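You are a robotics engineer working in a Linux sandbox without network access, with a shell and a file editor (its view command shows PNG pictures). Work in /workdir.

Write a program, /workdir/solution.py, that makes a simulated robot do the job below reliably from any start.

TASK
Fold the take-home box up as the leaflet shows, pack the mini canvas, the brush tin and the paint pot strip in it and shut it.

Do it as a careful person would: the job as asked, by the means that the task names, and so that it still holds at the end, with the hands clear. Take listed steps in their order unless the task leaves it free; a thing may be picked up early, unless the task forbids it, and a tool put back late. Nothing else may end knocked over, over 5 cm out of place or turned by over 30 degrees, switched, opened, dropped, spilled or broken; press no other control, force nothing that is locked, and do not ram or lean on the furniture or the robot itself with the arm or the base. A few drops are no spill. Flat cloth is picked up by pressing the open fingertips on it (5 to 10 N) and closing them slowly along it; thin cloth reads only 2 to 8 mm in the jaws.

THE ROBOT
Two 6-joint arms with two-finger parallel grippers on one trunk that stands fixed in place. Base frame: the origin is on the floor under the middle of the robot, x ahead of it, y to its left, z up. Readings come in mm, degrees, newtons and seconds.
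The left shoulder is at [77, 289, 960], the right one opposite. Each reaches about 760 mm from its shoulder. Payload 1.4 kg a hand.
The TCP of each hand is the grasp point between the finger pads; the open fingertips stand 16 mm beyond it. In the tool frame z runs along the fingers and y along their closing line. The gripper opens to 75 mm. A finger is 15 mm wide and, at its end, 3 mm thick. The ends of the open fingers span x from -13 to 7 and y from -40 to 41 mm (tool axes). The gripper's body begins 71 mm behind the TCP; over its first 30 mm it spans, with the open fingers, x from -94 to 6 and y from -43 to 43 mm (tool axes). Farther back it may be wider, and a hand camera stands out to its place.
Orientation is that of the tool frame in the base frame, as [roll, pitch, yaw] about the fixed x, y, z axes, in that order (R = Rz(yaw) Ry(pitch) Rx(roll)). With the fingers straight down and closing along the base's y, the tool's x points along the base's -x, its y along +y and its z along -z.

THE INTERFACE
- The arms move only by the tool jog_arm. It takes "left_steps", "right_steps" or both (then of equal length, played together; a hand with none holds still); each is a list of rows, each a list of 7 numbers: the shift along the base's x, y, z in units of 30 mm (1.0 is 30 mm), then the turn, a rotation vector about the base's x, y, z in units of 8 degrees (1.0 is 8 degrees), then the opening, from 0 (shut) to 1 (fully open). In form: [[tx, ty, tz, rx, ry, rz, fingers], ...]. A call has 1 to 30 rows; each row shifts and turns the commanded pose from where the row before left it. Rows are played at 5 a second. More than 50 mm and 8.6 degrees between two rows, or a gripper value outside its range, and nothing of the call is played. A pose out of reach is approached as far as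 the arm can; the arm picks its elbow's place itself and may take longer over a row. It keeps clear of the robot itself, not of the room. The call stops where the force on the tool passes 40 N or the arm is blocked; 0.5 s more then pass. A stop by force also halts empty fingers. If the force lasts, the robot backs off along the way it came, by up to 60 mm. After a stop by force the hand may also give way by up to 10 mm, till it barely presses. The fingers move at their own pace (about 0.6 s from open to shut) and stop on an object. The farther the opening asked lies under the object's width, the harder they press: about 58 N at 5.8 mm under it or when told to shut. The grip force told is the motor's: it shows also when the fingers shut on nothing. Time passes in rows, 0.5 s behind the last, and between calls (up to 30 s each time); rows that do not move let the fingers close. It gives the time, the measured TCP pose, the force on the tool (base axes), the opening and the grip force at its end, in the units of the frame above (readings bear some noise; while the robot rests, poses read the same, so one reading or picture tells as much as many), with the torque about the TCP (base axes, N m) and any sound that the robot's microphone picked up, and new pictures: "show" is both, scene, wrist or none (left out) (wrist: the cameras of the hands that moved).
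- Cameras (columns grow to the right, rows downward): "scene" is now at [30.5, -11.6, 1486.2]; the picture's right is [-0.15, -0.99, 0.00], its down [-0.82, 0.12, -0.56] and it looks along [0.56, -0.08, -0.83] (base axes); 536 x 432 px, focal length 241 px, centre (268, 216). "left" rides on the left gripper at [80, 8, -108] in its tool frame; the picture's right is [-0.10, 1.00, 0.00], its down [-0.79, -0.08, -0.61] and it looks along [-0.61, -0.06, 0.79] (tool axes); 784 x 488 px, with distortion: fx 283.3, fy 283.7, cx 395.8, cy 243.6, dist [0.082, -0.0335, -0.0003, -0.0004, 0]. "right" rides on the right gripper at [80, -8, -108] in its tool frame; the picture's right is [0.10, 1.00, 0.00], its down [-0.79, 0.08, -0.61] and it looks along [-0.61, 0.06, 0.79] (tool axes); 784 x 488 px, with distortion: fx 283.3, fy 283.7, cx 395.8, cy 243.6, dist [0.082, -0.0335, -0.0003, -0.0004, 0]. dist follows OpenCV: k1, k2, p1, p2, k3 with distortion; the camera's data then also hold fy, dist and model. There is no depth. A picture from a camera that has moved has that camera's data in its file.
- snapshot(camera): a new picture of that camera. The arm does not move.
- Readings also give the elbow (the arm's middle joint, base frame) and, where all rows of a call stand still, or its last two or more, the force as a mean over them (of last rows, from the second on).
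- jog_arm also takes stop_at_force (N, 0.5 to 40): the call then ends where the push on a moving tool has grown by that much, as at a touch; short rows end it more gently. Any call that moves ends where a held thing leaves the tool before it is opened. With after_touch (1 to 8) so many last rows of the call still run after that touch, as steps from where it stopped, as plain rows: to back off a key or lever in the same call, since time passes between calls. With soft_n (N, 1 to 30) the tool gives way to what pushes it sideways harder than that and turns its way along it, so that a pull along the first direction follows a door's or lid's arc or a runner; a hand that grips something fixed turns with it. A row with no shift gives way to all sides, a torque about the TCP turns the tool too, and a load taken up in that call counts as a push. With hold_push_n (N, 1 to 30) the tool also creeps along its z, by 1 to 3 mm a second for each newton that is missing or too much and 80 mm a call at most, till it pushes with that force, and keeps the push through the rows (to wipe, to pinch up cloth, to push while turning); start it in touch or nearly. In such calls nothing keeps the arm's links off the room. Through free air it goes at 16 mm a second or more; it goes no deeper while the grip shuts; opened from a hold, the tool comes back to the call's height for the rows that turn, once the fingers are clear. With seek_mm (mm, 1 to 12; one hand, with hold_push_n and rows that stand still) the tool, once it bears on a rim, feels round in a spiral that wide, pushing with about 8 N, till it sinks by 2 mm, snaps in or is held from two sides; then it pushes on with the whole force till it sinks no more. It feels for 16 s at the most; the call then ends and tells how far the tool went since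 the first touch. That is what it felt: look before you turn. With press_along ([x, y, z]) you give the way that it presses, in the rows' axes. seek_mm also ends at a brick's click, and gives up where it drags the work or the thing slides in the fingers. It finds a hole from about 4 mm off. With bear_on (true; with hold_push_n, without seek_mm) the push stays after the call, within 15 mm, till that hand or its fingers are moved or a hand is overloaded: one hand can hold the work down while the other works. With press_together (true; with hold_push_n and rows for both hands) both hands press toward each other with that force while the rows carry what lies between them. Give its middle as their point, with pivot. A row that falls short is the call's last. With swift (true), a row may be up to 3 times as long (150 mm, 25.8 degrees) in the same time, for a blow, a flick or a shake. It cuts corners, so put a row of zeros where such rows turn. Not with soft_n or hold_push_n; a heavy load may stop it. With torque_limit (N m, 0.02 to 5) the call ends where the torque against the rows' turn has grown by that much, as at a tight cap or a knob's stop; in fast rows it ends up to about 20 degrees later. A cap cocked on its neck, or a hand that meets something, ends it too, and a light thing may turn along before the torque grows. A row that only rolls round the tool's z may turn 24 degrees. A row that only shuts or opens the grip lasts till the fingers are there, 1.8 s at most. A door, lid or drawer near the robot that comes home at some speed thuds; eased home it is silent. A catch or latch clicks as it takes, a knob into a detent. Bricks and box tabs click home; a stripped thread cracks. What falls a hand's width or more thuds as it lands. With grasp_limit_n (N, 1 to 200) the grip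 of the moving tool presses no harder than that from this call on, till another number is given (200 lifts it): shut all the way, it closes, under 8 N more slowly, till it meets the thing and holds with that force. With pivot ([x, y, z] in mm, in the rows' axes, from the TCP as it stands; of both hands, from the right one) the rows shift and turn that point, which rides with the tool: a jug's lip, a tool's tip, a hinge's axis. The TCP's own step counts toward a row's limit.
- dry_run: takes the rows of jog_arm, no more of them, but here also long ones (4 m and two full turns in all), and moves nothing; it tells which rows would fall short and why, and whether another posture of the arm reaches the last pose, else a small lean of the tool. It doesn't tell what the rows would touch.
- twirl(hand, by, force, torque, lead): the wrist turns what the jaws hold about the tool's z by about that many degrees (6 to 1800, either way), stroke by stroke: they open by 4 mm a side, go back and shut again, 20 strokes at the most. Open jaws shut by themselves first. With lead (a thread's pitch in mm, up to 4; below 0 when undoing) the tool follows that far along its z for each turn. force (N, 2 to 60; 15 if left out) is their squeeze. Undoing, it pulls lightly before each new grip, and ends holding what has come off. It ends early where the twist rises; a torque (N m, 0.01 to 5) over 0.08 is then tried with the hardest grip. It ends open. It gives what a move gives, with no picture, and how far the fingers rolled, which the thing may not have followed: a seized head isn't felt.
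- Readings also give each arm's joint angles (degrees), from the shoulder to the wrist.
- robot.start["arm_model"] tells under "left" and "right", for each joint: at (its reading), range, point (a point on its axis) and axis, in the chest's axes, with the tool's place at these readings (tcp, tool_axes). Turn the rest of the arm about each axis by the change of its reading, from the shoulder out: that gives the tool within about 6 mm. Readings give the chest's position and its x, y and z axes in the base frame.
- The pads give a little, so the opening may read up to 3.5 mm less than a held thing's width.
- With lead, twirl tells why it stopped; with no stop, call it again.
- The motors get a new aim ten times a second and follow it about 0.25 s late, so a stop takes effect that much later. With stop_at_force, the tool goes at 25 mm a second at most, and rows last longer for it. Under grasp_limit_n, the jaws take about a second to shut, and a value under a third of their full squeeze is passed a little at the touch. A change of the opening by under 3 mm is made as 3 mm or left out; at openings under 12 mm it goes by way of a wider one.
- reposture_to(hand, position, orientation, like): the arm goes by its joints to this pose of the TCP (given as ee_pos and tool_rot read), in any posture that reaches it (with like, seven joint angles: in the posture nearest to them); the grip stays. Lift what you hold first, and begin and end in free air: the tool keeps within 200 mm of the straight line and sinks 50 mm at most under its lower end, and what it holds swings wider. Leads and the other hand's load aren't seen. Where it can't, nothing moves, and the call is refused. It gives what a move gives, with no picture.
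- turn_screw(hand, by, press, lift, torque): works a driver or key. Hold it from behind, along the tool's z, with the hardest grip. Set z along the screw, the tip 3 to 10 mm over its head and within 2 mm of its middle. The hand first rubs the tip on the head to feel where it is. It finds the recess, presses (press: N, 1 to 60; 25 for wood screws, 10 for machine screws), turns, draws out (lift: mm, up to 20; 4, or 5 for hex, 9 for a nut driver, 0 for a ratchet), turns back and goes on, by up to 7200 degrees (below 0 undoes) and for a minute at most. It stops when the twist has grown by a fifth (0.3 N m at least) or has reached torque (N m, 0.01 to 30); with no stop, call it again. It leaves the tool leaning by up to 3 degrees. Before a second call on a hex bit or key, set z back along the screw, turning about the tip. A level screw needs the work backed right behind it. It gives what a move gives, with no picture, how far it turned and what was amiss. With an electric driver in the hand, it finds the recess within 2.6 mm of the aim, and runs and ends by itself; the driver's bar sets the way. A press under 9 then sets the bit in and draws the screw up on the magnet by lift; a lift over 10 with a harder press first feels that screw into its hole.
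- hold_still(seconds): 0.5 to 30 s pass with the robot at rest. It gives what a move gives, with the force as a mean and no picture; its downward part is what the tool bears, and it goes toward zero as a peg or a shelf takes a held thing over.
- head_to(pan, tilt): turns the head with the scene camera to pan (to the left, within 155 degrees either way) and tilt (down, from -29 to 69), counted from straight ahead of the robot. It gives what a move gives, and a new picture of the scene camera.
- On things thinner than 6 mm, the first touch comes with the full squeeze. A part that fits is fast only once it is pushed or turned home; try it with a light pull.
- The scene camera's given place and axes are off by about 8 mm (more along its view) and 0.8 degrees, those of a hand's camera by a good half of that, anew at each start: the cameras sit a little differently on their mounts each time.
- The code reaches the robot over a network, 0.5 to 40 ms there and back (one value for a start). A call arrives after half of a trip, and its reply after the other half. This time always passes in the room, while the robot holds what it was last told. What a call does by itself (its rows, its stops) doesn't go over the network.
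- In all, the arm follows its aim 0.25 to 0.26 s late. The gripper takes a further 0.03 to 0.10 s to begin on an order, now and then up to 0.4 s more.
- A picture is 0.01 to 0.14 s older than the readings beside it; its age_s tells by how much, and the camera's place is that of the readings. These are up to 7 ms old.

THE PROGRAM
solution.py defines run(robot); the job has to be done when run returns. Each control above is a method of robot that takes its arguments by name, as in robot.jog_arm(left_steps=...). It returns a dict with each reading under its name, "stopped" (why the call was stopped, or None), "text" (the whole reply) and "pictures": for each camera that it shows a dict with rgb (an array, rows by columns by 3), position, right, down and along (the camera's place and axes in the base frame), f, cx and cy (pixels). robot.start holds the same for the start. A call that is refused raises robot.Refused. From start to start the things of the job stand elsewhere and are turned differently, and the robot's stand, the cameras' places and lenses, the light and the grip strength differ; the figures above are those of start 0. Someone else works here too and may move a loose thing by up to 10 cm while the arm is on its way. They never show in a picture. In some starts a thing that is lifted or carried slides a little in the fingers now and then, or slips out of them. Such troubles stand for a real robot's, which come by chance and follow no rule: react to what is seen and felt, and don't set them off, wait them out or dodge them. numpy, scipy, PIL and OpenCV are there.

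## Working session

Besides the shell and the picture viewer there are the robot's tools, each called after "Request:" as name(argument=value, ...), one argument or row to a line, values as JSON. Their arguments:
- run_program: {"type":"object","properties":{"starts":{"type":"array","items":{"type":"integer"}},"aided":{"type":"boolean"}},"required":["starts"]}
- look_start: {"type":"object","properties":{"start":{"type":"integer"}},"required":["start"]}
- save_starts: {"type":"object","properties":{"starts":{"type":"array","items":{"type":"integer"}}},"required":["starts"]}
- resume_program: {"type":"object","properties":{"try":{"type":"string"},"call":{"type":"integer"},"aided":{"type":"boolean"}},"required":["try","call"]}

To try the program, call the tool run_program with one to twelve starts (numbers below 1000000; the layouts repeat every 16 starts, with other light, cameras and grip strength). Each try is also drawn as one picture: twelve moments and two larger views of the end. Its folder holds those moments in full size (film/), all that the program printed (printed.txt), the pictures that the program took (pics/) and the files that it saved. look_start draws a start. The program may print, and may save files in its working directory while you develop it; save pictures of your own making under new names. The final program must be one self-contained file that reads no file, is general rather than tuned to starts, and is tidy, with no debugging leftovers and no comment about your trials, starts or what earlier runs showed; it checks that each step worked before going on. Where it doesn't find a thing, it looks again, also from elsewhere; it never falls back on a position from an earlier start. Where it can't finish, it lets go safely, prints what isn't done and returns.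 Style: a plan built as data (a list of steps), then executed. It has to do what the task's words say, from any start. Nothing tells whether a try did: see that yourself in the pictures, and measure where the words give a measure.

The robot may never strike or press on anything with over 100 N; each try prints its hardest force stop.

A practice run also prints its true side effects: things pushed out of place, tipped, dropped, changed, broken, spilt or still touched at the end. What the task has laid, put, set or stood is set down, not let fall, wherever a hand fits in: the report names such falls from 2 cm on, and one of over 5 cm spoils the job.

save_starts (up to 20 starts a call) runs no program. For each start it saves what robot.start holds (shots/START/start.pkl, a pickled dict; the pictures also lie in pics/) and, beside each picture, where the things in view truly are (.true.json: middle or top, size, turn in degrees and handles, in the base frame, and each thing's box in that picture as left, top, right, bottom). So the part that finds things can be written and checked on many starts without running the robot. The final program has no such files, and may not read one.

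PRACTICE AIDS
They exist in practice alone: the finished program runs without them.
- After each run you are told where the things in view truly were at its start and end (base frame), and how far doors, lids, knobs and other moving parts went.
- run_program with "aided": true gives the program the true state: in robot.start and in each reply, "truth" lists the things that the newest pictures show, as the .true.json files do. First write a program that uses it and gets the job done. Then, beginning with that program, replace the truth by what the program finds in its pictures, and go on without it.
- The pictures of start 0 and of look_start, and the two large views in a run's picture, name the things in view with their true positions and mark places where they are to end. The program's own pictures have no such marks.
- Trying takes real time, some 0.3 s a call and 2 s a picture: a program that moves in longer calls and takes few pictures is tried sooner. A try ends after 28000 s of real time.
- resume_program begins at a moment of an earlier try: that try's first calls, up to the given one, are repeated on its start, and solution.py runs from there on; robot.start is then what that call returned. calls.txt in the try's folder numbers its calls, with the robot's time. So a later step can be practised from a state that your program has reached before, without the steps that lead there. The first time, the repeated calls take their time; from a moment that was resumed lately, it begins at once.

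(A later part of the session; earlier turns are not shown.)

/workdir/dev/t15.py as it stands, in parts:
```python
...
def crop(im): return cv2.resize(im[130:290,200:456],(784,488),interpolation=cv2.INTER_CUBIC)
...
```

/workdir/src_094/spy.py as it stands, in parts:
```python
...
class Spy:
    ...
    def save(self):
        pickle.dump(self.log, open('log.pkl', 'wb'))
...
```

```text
truly, at the start (base frame, mm): take-home box middle [376.0, -212.0, 731.0], turned -176.0 degrees; mini canvas middle [424.0, 209.0, 738.0], turned 112.0 degrees; take-home box inside top [376.0, -214.0, 733.0], turned -176.0 degrees; brush tin middle [545.0, 243.0, 738.0], turned 159.0 degrees; paint pot strip middle [394.0, 104.0, 739.0], turned -175.0 degrees; take-home box right side middle [263.0, -219.0, 731.0], turned to -0.0 degrees (shut 90.0, open 0.0); take-home box right front ear middle [256.0, -102.0, 731.0], turned to -0.0 degrees (shut 90.0, open 0.0); take-home box front wall middle [369.0, -94.0, 731.0], turned to -0.0 degrees (shut 90.0, open 0.0); take-home box wall top middle [367.0, -64.0, 731.0], turned to -0.0 degrees (shut 90.0, open 0.0); take-home box inner wall middle [365.0, -35.0, 731.0], turned to -0.0 degrees (shut 90.0, open 0.0); take-home box right back ear middle [271.0, -336.0, 731.0], turned to 0.0 degrees (shut 90.0, open 0.0); take-home box back wall middle [383.0, -330.0, 731.0], turned to -0.0 degrees (shut 90.0, open 0.0); take-home box left side middle [489.0, -205.0, 731.0], turned to 0.0 degrees (shut 90.0, open 0.0); take-home box left front ear middle [481.0, -88.0, 731.0], turned to -0.0 degrees (shut 90.0, open 0.0); take-home box left back ear middle [496.0, -322.0, 731.0], turned to 0.0 degrees (shut 90.0, open 0.0); take-home box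 right lid wing middle [288.0, -453.0, 731.0], turned to 0.0 degrees (shut 90.0, open 0.0)
truly, at the end (base frame, mm): take-home box middle [376.0, -104.0, 731.0], turned -177.0 degrees; mini canvas middle [415.0, -113.0, 741.0], turned 94.0 degrees; take-home box inside top [376.0, -106.0, 733.0], turned -177.0 degrees; brush tin middle [368.0, -116.0, 741.0], turned 93.0 degrees; paint pot strip middle [326.0, -128.0, 742.0], turned 92.0 degrees; take-home box lid flap middle [389.0, -377.0, 876.0], turned to 50.1 degrees (shut 90.0, open 0.0); take-home box right lid wing middle [306.0, -306.0, 814.0], turned to 98.0 degrees (shut 90.0, open 0.0); take-home box lid middle [386.0, -313.0, 796.0], turned to 33.8 degrees (shut 90.0, open 0.0); take-home box left lid wing middle [464.0, -298.0, 814.0], turned to 98.7 degrees (shut 90.0, open 0.0); take-home box right back ear middle [323.0, -193.0, 758.0], turned to 93.4 degrees (shut 90.0, open 0.0); take-home box back wall middle [381.0, -222.0, 735.0], turned to 7.8 degrees (shut 90.0, open 0.0); take-home box left back ear middle [438.0, -192.0, 759.0], turned to 85.1 degrees (shut 90.0, open 0.0); take-home box right side middle [289.0, -109.0, 758.0], turned to 90.0 degrees (shut 90.0, open 0.0); take-home box left side middle [463.0, -100.0, 758.0], turned to 88.7 degrees (shut 90.0, open 0.0); take-home box wall top middle [371.0, -16.0, 785.0], turned to 81.6 degrees (shut 90.0, open 0.0)
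truly, parts that move: take-home box right side turns from 90 (shut) to 0 (open) degrees: -0 at the start, -0 to 128.4 on the way, 90 at the end; take-home box right front ear turns from 90 (shut) to 0 (open) degrees: -0 at the start, -0 to 144.5 on the way, 89.6 at the end; take-home box front wall turns from 90 (shut) to 0 (open) degrees: -0 at the start, -2.7 to 95.7 on the way, 89.5 at the end; take-home box wall top turns from 90 (shut) to 0 (open) degrees: -0 at the start, -0.3 to 98.5 on the way, 81.6 at the end; take-home box inner wall turns from 90 (shut) to 0 (open) degrees: -0 at the start, -0 to 108.3 on the way, 97.5 at the end; take-home box right back ear turns from 90 (shut) to 0 (open) degrees: 0 at the start, -0.1 to 162.2 on the way, 93.4 at the end; take-home box back wall turns from 90 (shut) to 0 (open) degrees: -0 at the start, -2.7 to 7.8 on the way, 7.8 at the end; take-home box left side turns from 90 (shut) to 0 (open) degrees: 0 at the start, 0 to 129.3 on the way, 88.7 at the end
Could not fold the back wall up: it did not come out right
Not done: fold the back wall up; shut the lid

start 101: the program ran to its end; ended at 1306 s after 744 calls; force stops 1, the hardest at 40 N; side effects: none; picture: runs/094_start101/film.png
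truly, at the start (base frame, mm): take-home box middle [397.0, -160.0, 731.0], turned -178.0 degrees; mini canvas middle [491.0, 243.0, 738.0], turned 142.0 degrees; take-home box inside top [397.0, -162.0, 733.0], turned -178.0 degrees; brush tin middle [503.0, 65.0, 738.0], turned -46.0 degrees; paint pot strip middle [343.0, 131.0, 739.0], turned -107.0 degrees; take-home box right side middle [284.0, -165.0, 731.0], turned to 0.0 degrees (shut 90.0, open 0.0); take-home box front wall middle [392.0, -42.0, 731.0], turned to -0.0 degrees (shut 90.0, open 0.0); take-home box back wall middle [402.0, -278.0, 731.0], turned to -0.0 degrees (shut 90.0, open 0.0); take-home box right front ear middle [280.0, -47.0, 731.0], turned to -0.0 degrees (shut 90.0, open 0.0); take-home box wall top middle [391.0, -12.0, 731.0], turned to -0.0 degrees (shut 90.0, open 0.0); take-home box left side middle [510.0, -155.0, 731.0], turned to 0.0 degrees (shut 90.0, open 0.0); take-home box right back ear middle [289.0, -282.0, 731.0], turned to 0.0 degrees (shut 90.0, open 0.0); take-home box inner wall middle [390.0, 17.0, 731.0], turned to -0.0 degrees (shut 90.0, open 0.0); take-home box left front ear middle [505.0, -38.0, 731.0], turned to -0.0 degrees (shut 90.0, open 0.0); take-home box left back ear middle [515.0, -273.0, 731.0], turned to 0.0 degrees (shut 90.0, open 0.0); take-home box lid middle [407.0, -391.0, 731.0], turned to 0.0 degrees (shut 90.0, open 0.0)
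truly, at the end (base frame, mm): take-home box middle [379.0, -101.0, 731.0], turned -172.0 degrees; take-home box wall top middle [367.0, -13.0, 785.0], turned to 81.5 degrees (shut 90.0, open 0.0); take-home box front wall middle [366.0, -10.0, 758.0], turned to 89.5 degrees (shut 90.0, open 0.0); take-home box inner wall middle [367.0, -17.0, 759.0], turned to 97.6 degrees (shut 90.0, open 0.0); take-home box lid flap middle [368.0, -21.0, 756.0], turned to 85.4 degrees (shut 90.0, open 0.0); take-home box right back ear middle [334.0, -196.0, 758.0], turned to 89.6 degrees (shut 90.0, open 0.0); take-home box lid middle [380.0, -108.0, 781.0], turned to 94.4 degrees (shut 90.0, open 0.0); take-home box right side middle [293.0, -112.0, 758.0], turned to 89.7 degrees (shut 90.0, open 0.0); take-home box right lid wing middle [301.0, -116.0, 760.0], turned to 97.6 degrees (shut 90.0, open 0.0); take-home box back wall middle [391.0, -193.0, 758.0], turned to 87.8 degrees (shut 90.0, open 0.0); take-home box left side middle [464.0, -89.0, 758.0], turned to 89.7 degrees (shut 90.0, open 0.0); box leaflet middle [691.0, 76.0, 863.0], turned -82.0 degrees
truly, parts that move: take-home box right side turns from 90 (shut) to 0 (open) degrees: 0 at the start, 0 to 134.9 on the way, 89.7 at the end; take-home box front wall turns from 90 (shut) to 0 (open) degrees: -0 at the start, -2.1 to 93.2 on the way, 89.5 at the end; take-home box back wall turns from 90 (shut) to 0 (open) degrees: -0 at the start, -0.7 to 90.6 on the way, 87.8 at the end; take-home box right front ear turns from 90 (shut) to 0 (open) degrees: -0 at the start, -1.2 to 144.5 on the way, 89.6 at the end; take-home box wall top turns from 90 (shut) to 0 (open) degrees: -0 at the start, -0.3 to 97.8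 on the way, 81.5 at the end; take-home box left side turns from 90 (shut) to 0 (open) degrees: 0 at the start, 0 to 131.4 on the way, 89.7 at the end; take-home box right back ear turns from 90 (shut) to 0 (open) degrees: 0 at the start, -1.2 to 162.3 on the way, 89.6 at the end; take-home box inner wall turns from 90 (shut) to 0 (open) degrees: -0 at the start, -0.1 to 100.7 on the way, 97.6 at the end
The box is folded, packed and shut.

start 102: the program ran to its end; ended at 1369 s after 753 calls; force stops 1, the hardest at 40 N; side effects: none; picture: runs/094_start102/film.png
truly, at the start (base frame, mm): take-home box middle [351.0, -124.0, 731.0], turned 152.0 degrees; mini canvas middle [306.0, 176.0, 738.0], turned 157.0 degrees; take-home box inside top [350.0, -126.0, 733.0], turned 152.0 degrees; brush tin middle [402.0, 156.0, 738.0], turned 76.0 degrees; paint pot strip middle [472.0, 198.0, 739.0], turned -101.0 degrees; take-home box right side middle [252.0, -70.0, 731.0], turned to -0.0 degrees (shut 90.0, open 0.0); take-home box back wall middle [295.0, -228.0, 731.0], turned to -0.0 degrees (shut 90.0, open 0.0); take-home box right back ear middle [196.0, -174.0, 731.0], turned to 0.0 degrees (shut 90.0, open 0.0); take-home box front wall middle [407.0, -20.0, 731.0], turned to -0.0 degrees (shut 90.0, open 0.0); take-home box left side middle [451.0, -178.0, 731.0], turned to -0.0 degrees (shut 90.0, open 0.0); take-home box right front ear middle [308.0, 33.0, 731.0], turned to -0.0 degrees (shut 90.0, open 0.0); take-home box wall top middle [422.0, 6.0, 731.0], turned to -0.0 degrees (shut 90.0, open 0.0); take-home box left back ear middle [395.0, -281.0, 731.0], turned to 0.0 degrees (shut 90.0, open 0.0); take-home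 box inner wall middle [436.0, 32.0, 731.0], turned to -0.0 degrees (shut 90.0, open 0.0); take-home box left front ear middle [506.0, -75.0, 731.0], turned to -0.0 degrees (shut 90.0, open 0.0); take-home box lid middle [241.0, -328.0, 731.0], turned to -0.0 degrees (shut 90.0, open 0.0)
truly, at the end (base frame, mm): take-home box wall top middle [367.0, -10.0, 785.0], turned to 84.1 degrees (shut 90.0, open 0.0); take-home box front wall middle [367.0, -6.0, 758.0], turned to 89.5 degrees (shut 90.0, open 0.0); take-home box inner wall middle [368.0, -13.0, 759.0], turned to 95.1 degrees (shut 90.0, open 0.0); take-home box lid flap middle [368.0, -18.0, 756.0], turned to 85.4 degrees (shut 90.0, open 0.0); take-home box lid middle [375.0, -105.0, 781.0], turned to 94.4 degrees (shut 90.0, open 0.0); take-home box right side middle [288.0, -104.0, 758.0], turned to 89.7 degrees (shut 90.0, open 0.0); take-home box right lid wing middle [295.0, -108.0, 760.0], turned to 97.6 degrees (shut 90.0, open 0.0); take-home box right back ear middle [323.0, -190.0, 758.0], turned to 89.5 degrees (shut 90.0, open 0.0); take-home box back wall middle [381.0, -190.0, 758.0], turned to 87.8 degrees (shut 90.0, open 0.0); take-home box left side middle [460.0, -92.0, 758.0], turned to 89.7 degrees (shut 90.0, open 0.0); box leaflet middle [660.0, 114.0, 863.0], turned -81.0 degrees; figure leaflet middle [661.0, -375.0, 863.0], turned 90.0 degrees
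truly, parts that move: take-home box right side turns from 90 (shut) to 0 (open) degrees: -0 at the start, -0 to 135.3 on the way, 89.7 at the end; take-home box back wall turns from 90 (shut) to 0 (open) degrees: -0 at the start, -0.9 to 90.6 on the way, 87.8 at the end; take-home box right back ear turns from 90 (shut) to 0 (open) degrees: 0 at the start, -1.9 to 162.3 on the way, 89.5 at the end; take-home box front wall turns from 90 (shut) to 0 (open) degrees: -0 at the start, -4.2 to 94.2 on the way, 89.5 at the end; take-home box left side turns from 90 (shut) to 0 (open) degrees: -0 at the start, -0 to 123.7 on the way, 89.7 at the end; take-home box right front ear turns from 90 (shut) to 0 (open) degrees: -0 at the start, -1.9 to 144.2 on the way, 89.6 at the end; take-home box wall top turns from 90 (shut) to 0 (open) degrees: -0 at the start, -0.3 to 98.3 on the way, 84.1 at the end; take-home box left back ear turns from 90 (shut) to 0 (open) degrees: 0 at the start, -0.4 to 161.6 on the way, 89.7 at the end
The box is folded, packed and shut.

start 103: the program ran to its end; ended at 1600 s after 900 calls; force stops 3, the hardest at 40 N; side effects: none; picture: runs/094_start103/film.png
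truly, at the start (base frame, mm): take-home box middle [386.0, -205.0, 731.0], turned -168.0 degrees; mini canvas middle [400.0, 185.0, 738.0], turned -24.0 degrees; take-home box inside top [386.0, -206.0, 733.0], turned -168.0 degrees; brush tin middle [494.0, 116.0, 738.0], turned -85.0 degrees; paint pot strip middle [319.0, 74.0, 739.0], turned -110.0 degrees; take-home box right front ear middle [251.0, -113.0, 731.0], turned to -0.0 degrees (shut 90.0, open 0.0); take-home box front wall middle [362.0, -89.0, 731.0], turned to -0.0 degrees (shut 90.0, open 0.0); take-home box wall top middle [356.0, -60.0, 731.0], turned to -0.0 degrees (shut 90.0, open 0.0); take-home box right side middle [275.0, -228.0, 731.0], turned to -0.0 degrees (shut 90.0, open 0.0); take-home box inner wall middle [350.0, -31.0, 731.0], turned to -0.0 degrees (shut 90.0, open 0.0); take-home box left front ear middle [473.0, -66.0, 731.0], turned to -0.0 degrees (shut 90.0, open 0.0); take-home box left side middle [497.0, -182.0, 731.0], turned to 0.0 degrees (shut 90.0, open 0.0); take-home box right back ear middle [299.0, -343.0, 731.0], turned to 0.0 degrees (shut 90.0, open 0.0); take-home box back wall middle [410.0, -320.0, 731.0], turned to -0.0 degrees (shut 90.0, open 0.0); box leaflet middle [691.0, 83.0, 863.0], turned -88.0 degrees; take-home box left back ear middle [521.0, -297.0, 731.0], turned to 0.0 degrees (shut 90.0, open 0.0)
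truly, at the end (base frame, mm): take-home box wall top middle [378.0, -23.0, 785.0], turned to 82.6 degrees (shut 90.0, open 0.0); take-home box front wall middle [378.0, -20.0, 758.0], turned to 89.6 degrees (shut 90.0, open 0.0); take-home box inner wall middle [378.0, -26.0, 759.0], turned to 97.7 degrees (shut 90.0, open 0.0); take-home box lid flap middle [378.0, -31.0, 756.0], turned to 84.1 degrees (shut 90.0, open 0.0); take-home box right back ear middle [324.0, -201.0, 758.0], turned to 89.5 degrees (shut 90.0, open 0.0); take-home box lid middle [380.0, -118.0, 781.0], turned to 94.4 degrees (shut 90.0, open 0.0); take-home box right side middle [293.0, -113.0, 758.0], turned to 89.7 degrees (shut 90.0, open 0.0); take-home box right lid wing middle [300.0, -117.0, 760.0], turned to 96.4 degrees (shut 90.0, open 0.0); take-home box back wall middle [382.0, -204.0, 758.0], turned to 87.8 degrees (shut 90.0, open 0.0); take-home box left side middle [466.0, -110.0, 758.0], turned to 89.7 degrees (shut 90.0, open 0.0); box leaflet middle [691.0, 83.0, 863.0], turned -88.0 degrees
truly, parts that move: take-home box right front ear turns from 90 (shut) to 0 (open) degrees: -0 at the start, -1.9 to 145 on the way, 89.6 at the end; take-home box front wall turns from 90 (shut) to 0 (open) degrees: -0 at the start, -2.4 to 92.4 on the way, 89.6 at the end; take-home box wall top turns from 90 (shut) to 0 (open) degrees: -0 at the start, -0.3 to 98.4 on the way, 82.6 at the end; take-home box right side turns from 90 (shut) to 0 (open) degrees: -0 at the start, -0 to 135.3 on the way, 89.7 at the end; take-home box inner wall turns from 90 (shut) to 0 (open) degrees: -0 at the start, -0 to 109.8 on the way, 97.7 at the end; take-home box left front ear turns from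 90 (shut) to 0 (open) degrees: -0 at the start, -1.1 to 147.9 on the way, 89.6 at the end; take-home box left side turns from 90 (shut) to 0 (open) degrees: 0 at the start, 0 to 134.8 on the way, 89.7 at the end; take-home box right back ear turns from 90 (shut) to 0 (open) degrees: 0 at the start, -1.9 to 162.9 on the way, 89.5 at the end
Trying again to pack the brush tin: the left hand cannot reach [ 379. -115.  824.]
The box is folded, packed and shut.

start 105: the program ran to its end; ended at 1401 s after 801 calls; force stops 4, the hardest at 56 N; side effects: none; picture: runs/094_start105/film.png
truly, at the start (base frame, mm): take-home box middle [443.0, -136.0, 731.0], turned -171.0 degrees; mini canvas middle [403.0, 215.0, 738.0], turned 66.0 degrees; take-home box inside top [444.0, -137.0, 733.0], turned -171.0 degrees; brush tin middle [552.0, 249.0, 738.0], turned 57.0 degrees; paint pot strip middle [486.0, 120.0, 739.0], turned 19.0 degrees; take-home box right front ear middle [314.0, -37.0, 731.0], turned to -0.0 degrees (shut 90.0, open 0.0); take-home box right side middle [332.0, -153.0, 731.0], turned to -0.0 degrees (shut 90.0, open 0.0); take-home box front wall middle [425.0, -19.0, 731.0], turned to -0.0 degrees (shut 90.0, open 0.0); take-home box wall top middle [421.0, 11.0, 731.0], turned to -0.0 degrees (shut 90.0, open 0.0); take-home box inner wall middle [416.0, 40.0, 731.0], turned to -0.0 degrees (shut 90.0, open 0.0); take-home box right back ear middle [350.0, -269.0, 731.0], turned to 0.0 degrees (shut 90.0, open 0.0); take-home box back wall middle [461.0, -253.0, 731.0], turned to -0.0 degrees (shut 90.0, open 0.0); take-home box left front ear middle [537.0, -2.0, 731.0], turned to -0.0 degrees (shut 90.0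, open 0.0); take-home box left side middle [555.0, -118.0, 731.0], turned to 0.0 degrees (shut 90.0, open 0.0); take-home box right lid wing middle [378.0, -383.0, 731.0], turned to 0.0 degrees (shut 90.0, open 0.0); take-home box left back ear middle [573.0, -235.0, 731.0], turned to 0.0 degrees (shut 90.0, open 0.0)
truly, at the end (base frame, mm): take-home box wall top middle [385.0, 7.0, 785.0], turned to 82.4 degrees (shut 90.0, open 0.0); take-home box front wall middle [385.0, 10.0, 758.0], turned to 89.5 degrees (shut 90.0, open 0.0); take-home box inner wall middle [386.0, 3.0, 759.0], turned to 96.7 degrees (shut 90.0, open 0.0); take-home box lid flap middle [386.0, -2.0, 756.0], turned to 85.4 degrees (shut 90.0, open 0.0); take-home box lid middle [390.0, -89.0, 781.0], turned to 94.4 degrees (shut 90.0, open 0.0); take-home box right side middle [304.0, -86.0, 758.0], turned to 89.7 degrees (shut 90.0, open 0.0); take-home box right lid wing middle [310.0, -90.0, 760.0], turned to 95.7 degrees (shut 90.0, open 0.0); take-home box right back ear middle [338.0, -173.0, 758.0], turned to 89.7 degrees (shut 90.0, open 0.0); take-home box back wall middle [395.0, -174.0, 758.0], turned to 87.8 degrees (shut 90.0, open 0.0); take-home box left side middle [477.0, -77.0, 758.0], turned to 89.7 degrees (shut 90.0, open 0.0)
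truly, parts that move: take-home box right front ear turns from 90 (shut) to 0 (open) degrees: -0 at the start, -1.1 to 144.1 on the way, 89.6 at the end; take-home box right side turns from 90 (shut) to 0 (open) degrees: -0 at the start, -0 to 134.8 on the way, 89.7 at the end; take-home box front wall turns from 90 (shut) to 0 (open) degrees: -0 at the start, -3.1 to 92.2 on the way, 89.5 at the end; take-home box wall top turns from 90 (shut) to 0 (open) degrees: -0 at the start, -0.3 to 97.6 on the way, 82.4 at the end; take-home box inner wall turns from 90 (shut) to 0 (open) degrees: -0 at the start, -0 to 107.3 on the way, 96.7 at the end; take-home box right back ear turns from 90 (shut) to 0 (open) degrees: 0 at the start, -1.1 to 163.6 on the way, 89.7 at the end; take-home box back wall turns from 90 (shut) to 0 (open) degrees: -0 at the start, -2.8 to 90.6 on the way, 87.8 at the end; take-home box left front ear turns from 90 (shut) to 0 (open) degrees: -0 at the start, -6.6 to 147.4 on the way, 89.6 at the end
The box is folded, packed and shut.

start 106: the program ran to its end; ended at 1354 s after 770 calls; force stops 4, the hardest at 40 N; side effects: none; picture: runs/094_start106/film.png
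truly, at the start (base frame, mm): take-home box middle [346.0, -82.0, 731.0], turned -173.0 degrees; mini canvas middle [264.0, 315.0, 738.0], turned 123.0 degrees; take-home box inside top [346.0, -84.0, 733.0], turned -173.0 degrees; brush tin middle [402.0, 279.0, 738.0], turned 113.0 degrees; paint pot strip middle [403.0, 147.0, 739.0], turned 165.0 degrees; take-home box right side middle [234.0, -96.0, 731.0], turned to 0.0 degrees (shut 90.0, open 0.0); take-home box front wall middle [331.0, 35.0, 731.0], turned to -0.0 degrees (shut 90.0, open 0.0); take-home box back wall middle [360.0, -199.0, 731.0], turned to -0.0 degrees (shut 90.0, open 0.0); take-home box left side middle [458.0, -68.0, 731.0], turned to 0.0 degrees (shut 90.0, open 0.0); take-home box right front ear middle [219.0, 21.0, 731.0], turned to -0.0 degrees (shut 90.0, open 0.0); take-home box right back ear middle [248.0, -213.0, 731.0], turned to 0.0 degrees (shut 90.0, open 0.0); take-home box wall top middle [328.0, 65.0, 731.0], turned to -0.0 degrees (shut 90.0, open 0.0); take-home box inner wall middle [324.0, 94.0, 731.0], turned to -0.0 degrees (shut 90.0, open 0.0); take-home box left front ear middle [444.0, 49.0, 731.0], turned to -0.0 degrees (shut 90.0, open 0.0); take-home box left back ear middle [473.0, -185.0, 731.0], turned to 0.0 degrees (shut 90.0, open 0.0); take-home box lid middle [374.0, -312.0, 731.0], turned to 0.0 degrees (shut 90.0, open 0.0)
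truly, at the end (base frame, mm): take-home box wall top middle [371.0, -3.0, 785.0], turned to 82.6 degrees (shut 90.0, open 0.0); take-home box front wall middle [371.0, 0.0, 758.0], turned to 89.5 degrees (shut 90.0, open 0.0); take-home box inner wall middle [371.0, -7.0, 759.0], turned to 96.6 degrees (shut 90.0, open 0.0); take-home box lid flap middle [371.0, -11.0, 756.0], turned to 85.4 degrees (shut 90.0, open 0.0); take-home box lid middle [374.0, -99.0, 781.0], turned to 94.4 degrees (shut 90.0, open 0.0); take-home box right side middle [287.0, -94.0, 758.0], turned to 89.7 degrees (shut 90.0, open 0.0); take-home box right lid wing middle [294.0, -99.0, 760.0], turned to 95.6 degrees (shut 90.0, open 0.0); take-home box right back ear middle [319.0, -182.0, 758.0], turned to 89.6 degrees (shut 90.0, open 0.0); take-home box back wall middle [377.0, -184.0, 758.0], turned to 87.8 degrees (shut 90.0, open 0.0); take-home box left side middle [460.0, -88.0, 758.0], turned to 89.7 degrees (shut 90.0, open 0.0); box leaflet middle [670.0, 97.0, 863.0], turned -89.0 degrees; figure leaflet middle [661.0, -375.0, 863.0], turned 90.0 degrees
truly, parts that move: take-home box right side turns from 90 (shut) to 0 (open) degrees: 0 at the start, 0 to 132.3 on the way, 89.7 at the end; take-home box front wall turns from 90 (shut) to 0 (open) degrees: -0 at the start, -1.2 to 93.1 on the way, 89.5 at the end; take-home box back wall turns from 90 (shut) to 0 (open) degrees: -0 at the start, -1.5 to 90.6 on the way, 87.8 at the end; take-home box left side turns from 90 (shut) to 0 (open) degrees: 0 at the start, 0 to 135.7 on the way, 89.7 at the end; take-home box right front ear turns from 90 (shut) to 0 (open) degrees: -0 at the start, -0.2 to 144.7 on the way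, 89.6 at the end; take-home box right back ear turns from 90 (shut) to 0 (open) degrees: 0 at the start, -0.2 to 162.2 on the way, 89.6 at the end; take-home box wall top turns from 90 (shut) to 0 (open) degrees: -0 at the start, -0.3 to 98.3 on the way, 82.6 at the end; take-home box inner wall turns from 90 (shut) to 0 (open) degrees: -0 at the start, -0 to 109.7 on the way, 96.6 at the end
The box is folded, packed and shut.

start 107: the program ran to its end; ended at 1552 s after 888 calls; force stops 3, the hardest at 49 N; side effects: none; picture: runs/094_start107/film.png
truly, at the start (base frame, mm): take-home box middle [405.0, -307.0, 731.0], turned -167.0 degrees; mini canvas middle [482.0, 162.0, 738.0], turned 135.0 degrees; take-home box inside top [405.0, -308.0, 733.0], turned -167.0 degrees; brush tin middle [512.0, 32.0, 738.0], turned -72.0 degrees; paint pot strip middle [395.0, -15.0, 739.0], turned 152.0 degrees; take-home box right front ear middle [269.0, -217.0, 731.0], turned to -0.0 degrees (shut 90.0, open 0.0); take-home box right side middle [295.0, -331.0, 731.0], turned to 0.0 degrees (shut 90.0, open 0.0); take-home box front wall middle [379.0, -191.0, 731.0], turned to -0.0 degrees (shut 90.0, open 0.0); take-home box wall top middle [373.0, -162.0, 731.0], turned to -0.0 degrees (shut 90.0, open 0.0); take-home box inner wall middle [366.0, -133.0, 731.0], turned to -0.0 degrees (shut 90.0, open 0.0); take-home box right back ear middle [320.0, -446.0, 731.0], turned to 0.0 degrees (shut 90.0, open 0.0); take-home box left front ear middle [490.0, -168.0, 731.0], turned to -0.0 degrees (shut 90.0, open 0.0); take-home box back wall middle [431.0, -422.0, 731.0], turned to -0.0 degrees (shut 90.0, open 0.0); take-home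 box left side middle [516.0, -282.0, 731.0], turned to 0.0 degrees (shut 90.0, open 0.0); take-home box left back ear middle [541.0, -397.0, 731.0], turned to 0.0 degrees (shut 90.0, open 0.0); take-home box right lid wing middle [356.0, -558.0, 731.0], turned to 0.0 degrees (shut 90.0, open 0.0)
truly, at the end (base frame, mm): take-home box wall top middle [362.0, -16.0, 785.0], turned to 82.7 degrees (shut 90.0, open 0.0); take-home box front wall middle [362.0, -12.0, 758.0], turned to 89.5 degrees (shut 90.0, open 0.0); take-home box inner wall middle [362.0, -20.0, 759.0], turned to 96.5 degrees (shut 90.0, open 0.0); take-home box lid flap middle [363.0, -24.0, 756.0], turned to 85.4 degrees (shut 90.0, open 0.0); take-home box lid middle [371.0, -111.0, 781.0], turned to 94.4 degrees (shut 90.0, open 0.0); take-home box right side middle [284.0, -112.0, 758.0], turned to 89.7 degrees (shut 90.0, open 0.0); take-home box right back ear middle [321.0, -197.0, 758.0], turned to 89.5 degrees (shut 90.0, open 0.0); take-home box right lid wing middle [291.0, -116.0, 760.0], turned to 97.4 degrees (shut 90.0, open 0.0); take-home box back wall middle [378.0, -196.0, 758.0], turned to 87.8 degrees (shut 90.0, open 0.0); take-home box left side middle [456.0, -96.0, 758.0], turned to 89.7 degrees (shut 90.0, open 0.0); box leaflet middle [689.0, -43.0, 863.0], turned -83.0 degrees
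truly, parts that move: take-home box right front ear turns from 90 (shut) to 0 (open) degrees: -0 at the start, -0.6 to 144.7 on the way, 89.6 at the end; take-home box right side turns from 90 (shut) to 0 (open) degrees: 0 at the start, 0 to 130.7 on the way, 89.7 at the end; take-home box front wall turns from 90 (shut) to 0 (open) degrees: -0 at the start, -2.7 to 93.7 on the way, 89.5 at the end; take-home box wall top turns from 90 (shut) to 0 (open) degrees: -0 at the start, -0.3 to 98.5 on the way, 82.7 at the end; take-home box inner wall turns from 90 (shut) to 0 (open) degrees: -0 at the start, -0 to 102.4 on the way, 96.5 at the end; take-home box right back ear turns from 90 (shut) to 0 (open) degrees: 0 at the start, -0.7 to 162.6 on the way, 89.5 at the end; take-home box left front ear turns from 90 (shut) to 0 (open) degrees: -0 at the start, -0 to 147.1 on the way, 89.6 at the end; take-home box back wall turns from 90 (shut) to 0 (open) degrees: -0 at the start, -1.6 to 90.6 on the way, 87.8 at the end
The box is folded, packed and shut.

start 108: the program ran to its end; ended at 1571 s after 897 calls; force stops 4, the hardest at 40 N; side effects: none; picture: runs/094_start108/film.png
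truly, at the start (base frame, mm): take-home box middle [424.0, -148.0, 731.0], turned 147.0 degrees; mini canvas middle [427.0, 238.0, 738.0], turned -179.0 degrees; take-home box inside top [423.0, -150.0, 733.0], turned 147.0 degrees; brush tin middle [333.0, 307.0, 738.0], turned -171.0 degrees; paint pot strip middle [515.0, 136.0, 739.0], turned 48.0 degrees; take-home box right side middle [329.0, -86.0, 731.0], turned to 0.0 degrees (shut 90.0, open 0.0); take-home box back wall middle [359.0, -247.0, 731.0], turned to -0.0 degrees (shut 90.0, open 0.0); take-home box right back ear middle [265.0, -185.0, 731.0], turned to 0.0 degrees (shut 90.0, open 0.0); take-home box right front ear middle [394.0, 12.0, 731.0], turned to -0.0 degrees (shut 90.0, open 0.0); take-home box front wall middle [489.0, -49.0, 731.0], turned to -0.0 degrees (shut 90.0, open 0.0); take-home box left side middle [519.0, -210.0, 731.0], turned to -0.0 degrees (shut 90.0, open 0.0); take-home box left back ear middle [454.0, -309.0, 731.0], turned to 0.0 degrees (shut 90.0, open 0.0); take-home box wall top middle [505.0, -24.0, 731.0], turned to -0.0 degrees (shut 90.0, open 0.0); take-home box lid middle [297.0, -342.0, 731.0], turned to -0.0 degrees (shut 90.0, open 0.0); take-home box right lid wing middle [209.0, -288.0, 731.0], turned to 0.0 degrees (shut 90.0, open 0.0); take-home box inner wall middle [521.0, 0.0, 731.0], turned to -0.0 degrees (shut 90.0, open 0.0)
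truly, at the end (base frame, mm): take-home box wall top middle [390.0, -10.0, 785.0], turned to 80.6 degrees (shut 90.0, open 0.0); take-home box front wall middle [389.0, -7.0, 758.0], turned to 89.5 degrees (shut 90.0, open 0.0); take-home box inner wall middle [390.0, -14.0, 759.0], turned to 98.5 degrees (shut 90.0, open 0.0); take-home box lid flap middle [390.0, -19.0, 756.0], turned to 85.4 degrees (shut 90.0, open 0.0); take-home box lid middle [391.0, -106.0, 781.0], turned to 94.4 degrees (shut 90.0, open 0.0); take-home box right back ear middle [336.0, -188.0, 758.0], turned to 89.5 degrees (shut 90.0, open 0.0); take-home box right side middle [305.0, -100.0, 758.0], turned to 89.7 degrees (shut 90.0, open 0.0); take-home box right lid wing middle [312.0, -105.0, 761.0], turned to 98.5 degrees (shut 90.0, open 0.0); take-home box back wall middle [393.0, -191.0, 758.0], turned to 87.8 degrees (shut 90.0, open 0.0); take-home box left side middle [478.0, -97.0, 758.0], turned to 89.7 degrees (shut 90.0, open 0.0); box leaflet middle [720.0, 69.0, 863.0], turned -86.0 degrees; figure leaflet middle [711.0, -425.0, 863.0], turned 90.0 degrees
truly, parts that move: take-home box right side turns from 90 (shut) to 0 (open) degrees: 0 at the start, 0 to 129.8 on the way, 89.7 at the end; take-home box back wall turns from 90 (shut) to 0 (open) degrees: -0 at the start, -1 to 90.6 on the way, 87.8 at the end; take-home box right back ear turns from 90 (shut) to 0 (open) degrees: 0 at the start, 0 to 162.1 on the way, 89.5 at the end; take-home box right front ear turns from 90 (shut) to 0 (open) degrees: -0 at the start, -0 to 144 on the way, 89.6 at the end; take-home box front wall turns from 90 (shut) to 0 (open) degrees: -0 at the start, -1 to 93.6 on the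 way, 89.5 at the end; take-home box left side turns from 90 (shut) to 0 (open) degrees: -0 at the start, -0 to 134.1 on the way, 89.7 at the end; take-home box left back ear turns from 90 (shut) to 0 (open) degrees: 0 at the start, -1.1 to 163.8 on the way, 89.8 at the end; take-home box wall top turns from 90 (shut) to 0 (open) degrees: -0 at the start, -0.3 to 98.2 on the way, 80.6 at the end
The box is folded, packed and shut.

start 110: the program ran to its end; ended at 1727 s after 982 calls; force stops 3, the hardest at 40 N; side effects: none; picture: runs/094_start110/film.png
truly, at the start (base frame, mm): take-home box middle [511.0, -311.0, 731.0], turned 167.0 degrees; mini canvas middle [490.0, 84.0, 738.0], turned 90.0 degrees; take-home box inside top [511.0, -313.0, 733.0], turned 167.0 degrees; brush tin middle [606.0, 17.0, 738.0], turned -131.0 degrees; paint pot strip middle [523.0, -66.0, 739.0], turned 179.0 degrees; take-home box right side middle [401.0, -285.0, 731.0], turned to 0.0 degrees (shut 90.0, open 0.0); take-home box right back ear middle [374.0, -399.0, 731.0], turned to 0.0 degrees (shut 90.0, open 0.0); take-home box right front ear middle [429.0, -171.0, 731.0], turned to -0.0 degrees (shut 90.0, open 0.0); take-home box back wall middle [484.0, -426.0, 731.0], turned to -0.0 degrees (shut 90.0, open 0.0); take-home box right lid wing middle [357.0, -516.0, 731.0], turned to 0.0 degrees (shut 90.0, open 0.0); take-home box front wall middle [539.0, -196.0, 731.0], turned to -0.0 degrees (shut 90.0, open 0.0); take-home box wall top middle [546.0, -167.0, 731.0], turned to -0.0 degrees (shut 90.0, open 0.0); take-home box inner wall middle [553.0, -139.0, 731.0], turned to -0.0 degrees (shut 90.0, open 0.0); take-home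 box lid middle [458.0, -536.0, 731.0], turned to 0.0 degrees (shut 90.0, open 0.0); take-home box left side middle [622.0, -338.0, 731.0], turned to 0.0 degrees (shut 90.0, open 0.0); take-home box left back ear middle [594.0, -452.0, 731.0], turned to 0.0 degrees (shut 90.0, open 0.0)
truly, at the end (base frame, mm): take-home box wall top middle [444.0, -4.0, 785.0], turned to 83.5 degrees (shut 90.0, open 0.0); take-home box front wall middle [444.0, -1.0, 758.0], turned to 89.5 degrees (shut 90.0, open 0.0); take-home box inner wall middle [444.0, -8.0, 759.0], turned to 95.7 degrees (shut 90.0, open 0.0); take-home box lid flap middle [445.0, -12.0, 756.0], turned to 85.4 degrees (shut 90.0, open 0.0); take-home box lid middle [452.0, -99.0, 781.0], turned to 94.4 degrees (shut 90.0, open 0.0); take-home box right side middle [365.0, -99.0, 758.0], turned to 89.9 degrees (shut 90.0, open 0.0); take-home box right lid wing middle [372.0, -103.0, 760.0], turned to 96.4 degrees (shut 90.0, open 0.0); take-home box right back ear middle [401.0, -185.0, 758.0], turned to 89.5 degrees (shut 90.0, open 0.0); take-home box left side middle [537.0, -85.0, 758.0], turned to 89.7 degrees (shut 90.0, open 0.0); take-home box back wall middle [458.0, -185.0, 758.0], turned to 87.8 degrees (shut 90.0, open 0.0)
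truly, parts that move: take-home box right side turns from 90 (shut) to 0 (open) degrees: 0 at the start, 0 to 134.2 on the way, 89.9 at the end; take-home box right back ear turns from 90 (shut) to 0 (open) degrees: 0 at the start, -0.1 to 163.1 on the way, 89.5 at the end; take-home box right front ear turns from 90 (shut) to 0 (open) degrees: -0 at the start, -0.1 to 145 on the way, 89.6 at the end; take-home box back wall turns from 90 (shut) to 0 (open) degrees: -0 at the start, -2.6 to 90.6 on the way, 87.8 at the end; take-home box right lid wing turns from 90 (shut) to 0 (open) degrees: 0 at the start, 0 to 164.9 on the way, 96.4 at the end; take-home box front wall turns from 90 (shut) to 0 (open) degrees: -0 at the start, -4.8 to 95.5 on the way, 89.5 at the end; take-home box wall top turns from 90 (shut) to 0 (open) degrees: -0 at the start, -0.2 to 98.1 on the way, 83.5 at the end; take-home box inner wall turns from 90 (shut) to 0 (open) degrees: -0 at the start, -0 to 107.4 on the way, 95.7 at the end
Trying again to make room: the left hand cannot reach [532.  59. 812.]
The box is folded, packed and shut.
```

```bash
cd /workdir; cmp solution.py src_094/solution_tidy.py && echo same; python3 -m py_compile solution.py && echo compiles; wc -l solution.py; ls -d runs/094*; ls runs/094_start100 runs/094_start100/film; cat runs/094_start100/printed.txt | tail -30
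```

```text
same
compiles
2230 solution.py
runs/094_start100
runs/094_start101
runs/094_start102
runs/094_start103
runs/094_start105
runs/094_start106
runs/094_start107
runs/094_start108
runs/094_start110
runs/094_start96
runs/094_start97
runs/094_start98
runs/094_start100:
calls.txt
film
film.png
pics
printed.txt
solution.py

runs/094_start100/film:
00_0s.png
01_88s.png
02_219s.png
03_364s.png
04_537s.png
05_779s.png
06_970s.png
07_1095s.png
08_1137s.png
09_1175s.png
10_1234s.png
11_1394s.png
Could not fold the back wall up: it did not come out right
Not done: fold the back wall up; shut the lid
```

View /workdir/runs/094_start100/film.png

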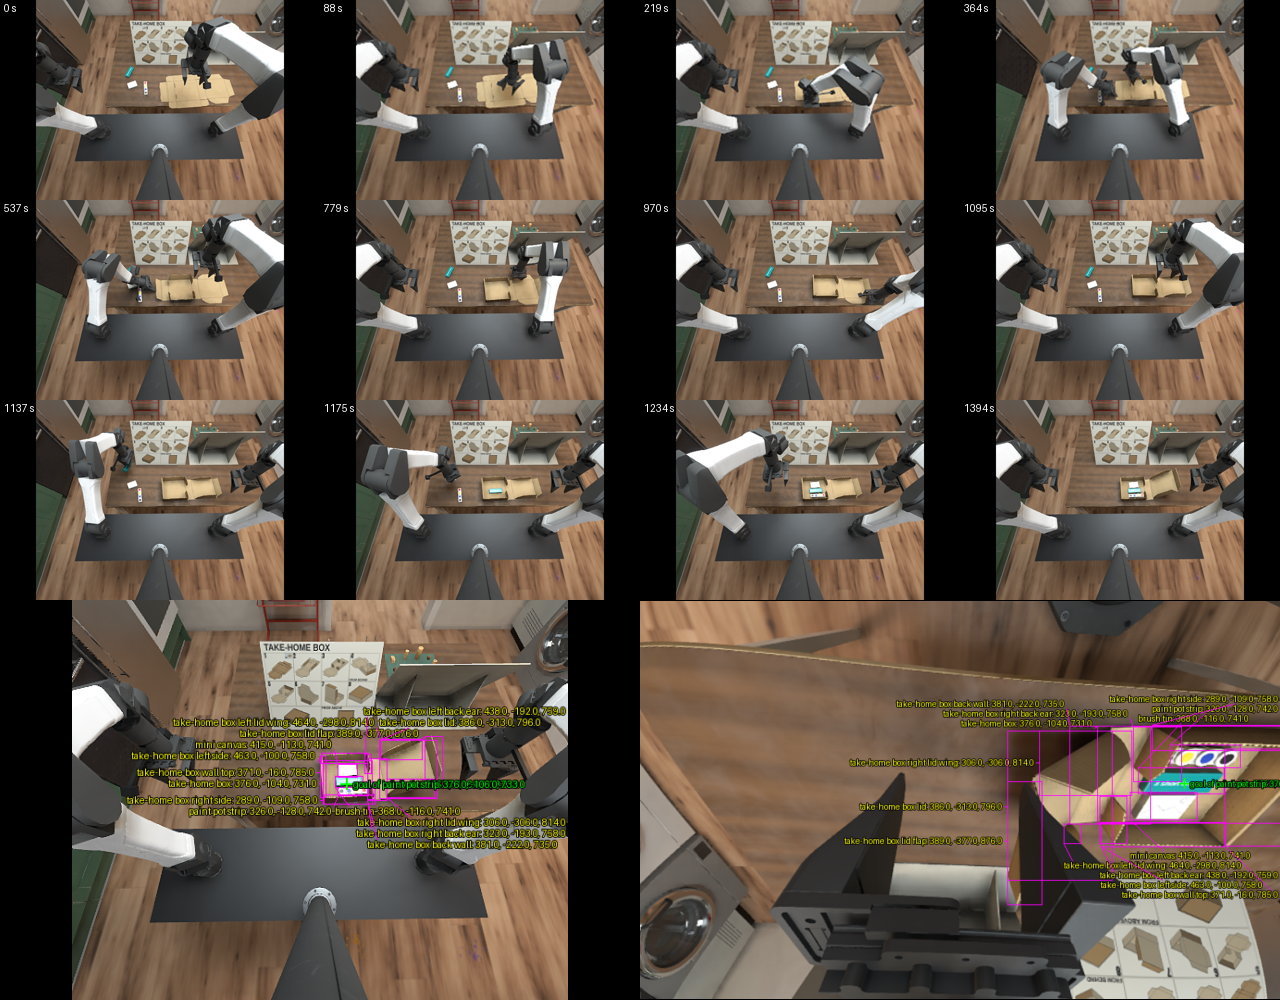

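```bash
cd /workdir; for d in runs/094_start*; do echo $d $(ls $d/film | tr '\n' ' '); tail -2 $d/printed.txt; done; python3 -c "
from PIL import Image
print(Image.open('runs/094_start96/film/00_0s.png').size)"
```

```text
runs/094_start100 00_0s.png 01_88s.png 02_219s.png 03_364s.png 04_537s.png 05_779s.png 06_970s.png 07_1095s.png 08_1137s.png 09_1175s.png 10_1234s.png 11_1394s.png
Could not fold the back wall up: it did not come out right
Not done: fold the back wall up; shut the lid
runs/094_start101 00_0s.png 01_88s.png 02_182s.png 03_401s.png 04_535s.png 05_709s.png 06_872s.png 07_1017s.png 08_1040s.png 09_1103s.png 10_1149s.png 11_1306s.png
The box is folded, packed and shut.
runs/094_start102 00_0s.png 01_92s.png 02_181s.png 03_385s.png 04_536s.png 05_742s.png 06_905s.png 07_1062s.png 08_1084s.png 09_1160s.png 10_1210s.png 11_1369s.png
The box is folded, packed and shut.
runs/094_start103 00_0s.png 01_137s.png 02_322s.png 03_594s.png 04_888s.png 05_1026s.png 06_1157s.png 07_1289s.png 08_1344s.png 09_1420s.png 10_1500s.png 11_1600s.png
Trying again to pack the brush tin: the left hand cannot reach [ 379. -115.  824.]
The box is folded, packed and shut.
runs/094_start105 00_0s.png 01_85s.png 02_218s.png 03_383s.png 04_555s.png 05_746s.png 06_955s.png 07_1092s.png 08_1135s.png 09_1171s.png 10_1234s.png 11_1401s.png
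The box is folded, packed and shut.
runs/094_start106 00_0s.png 01_81s.png 02_173s.png 03_358s.png 04_510s.png 05_719s.png 06_875s.png 07_1017s.png 08_1055s.png 09_1156s.png 10_1200s.png 11_1354s.png
The box is folded, packed and shut.
runs/094_start107 00_0s.png 01_97s.png 02_278s.png 03_506s.png 04_685s.png 05_916s.png 06_1064s.png 07_1167s.png 08_1279s.png 09_1324s.png 10_1399s.png 11_1552s.png
The box is folded, packed and shut.
runs/094_start108 00_0s.png 01_92s.png 02_212s.png 03_491s.png 04_665s.png 05_874s.png 06_1102s.png 07_1214s.png 08_1300s.png 09_1359s.png 10_1418s.png 11_1571s.png
The box is folded, packed and shut.
runs/094_start110 00_0s.png 01_131s.png 02_402s.png 03_570s.png 04_832s.png 05_1052s.png 06_1318s.png 07_1435s.png 08_1482s.png 09_1523s.png 10_1622s.png 11_1727s.png
Trying again to make room: the left hand cannot reach [532.  59. 812.]
The box is folded, packed and shut.
runs/094_start96 00_0s.png 01_543s.png 02_1130s.png 03_1589s.png 04_1740s.png 05_1884s.png 06_2119s.png 07_2218s.png 08_2297s.png 09_2376s.png 10_2449s.png 11_2648s.png
The box is folded, packed and shut.
runs/094_start97 00_0s.png 01_86s.png 02_313s.png 03_475s.png 04_788s.png 05_1007s.png 06_1216s.png 07_1285s.png 08_1371s.png 09_1429s.png 10_1610s.png 11_1626s.png
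The box is folded, packed and shut.
runs/094_start98 00_0s.png 01_145s.png 02_419s.png 03_726s.png 04_1132s.png 05_1276s.png 06_1403s.png 07_1559s.png 08_1622s.png 09_1716s.png 10_1824s.png 11_1927s.png
The box is folded, packed and shut.
(640, 400)
```

```bash
cd /workdir; python3 - <<'E'
from PIL import Image, ImageDraw
import glob
st=[96,97,98,101,102,103,105,106,107,108,110]
W,H=400,240
for k,grp in enumerate((st[:6],st[6:])):
    im=Image.new('RGB',(W*3,H*len(grp)))
    for i,s in enumerate(grp):
        fs=sorted(glob.glob(f'runs/094_start{s}/film/*.png'))
        for j,f in enumerate(fs[9:12]):
            a=Image.open(f).convert('RGB').crop((195,110,445,260)).resize((W,H),Image.LANCZOS)
            ImageDraw.Draw(a).text((4,4),f'{s} {f.split("/")[-1]}',fill=(255,255,0))
            im.paste(a,(j*W,i*H))
    im.save(f'/tmp/check094_{k}.png')
E
```

```text
(no output)
```

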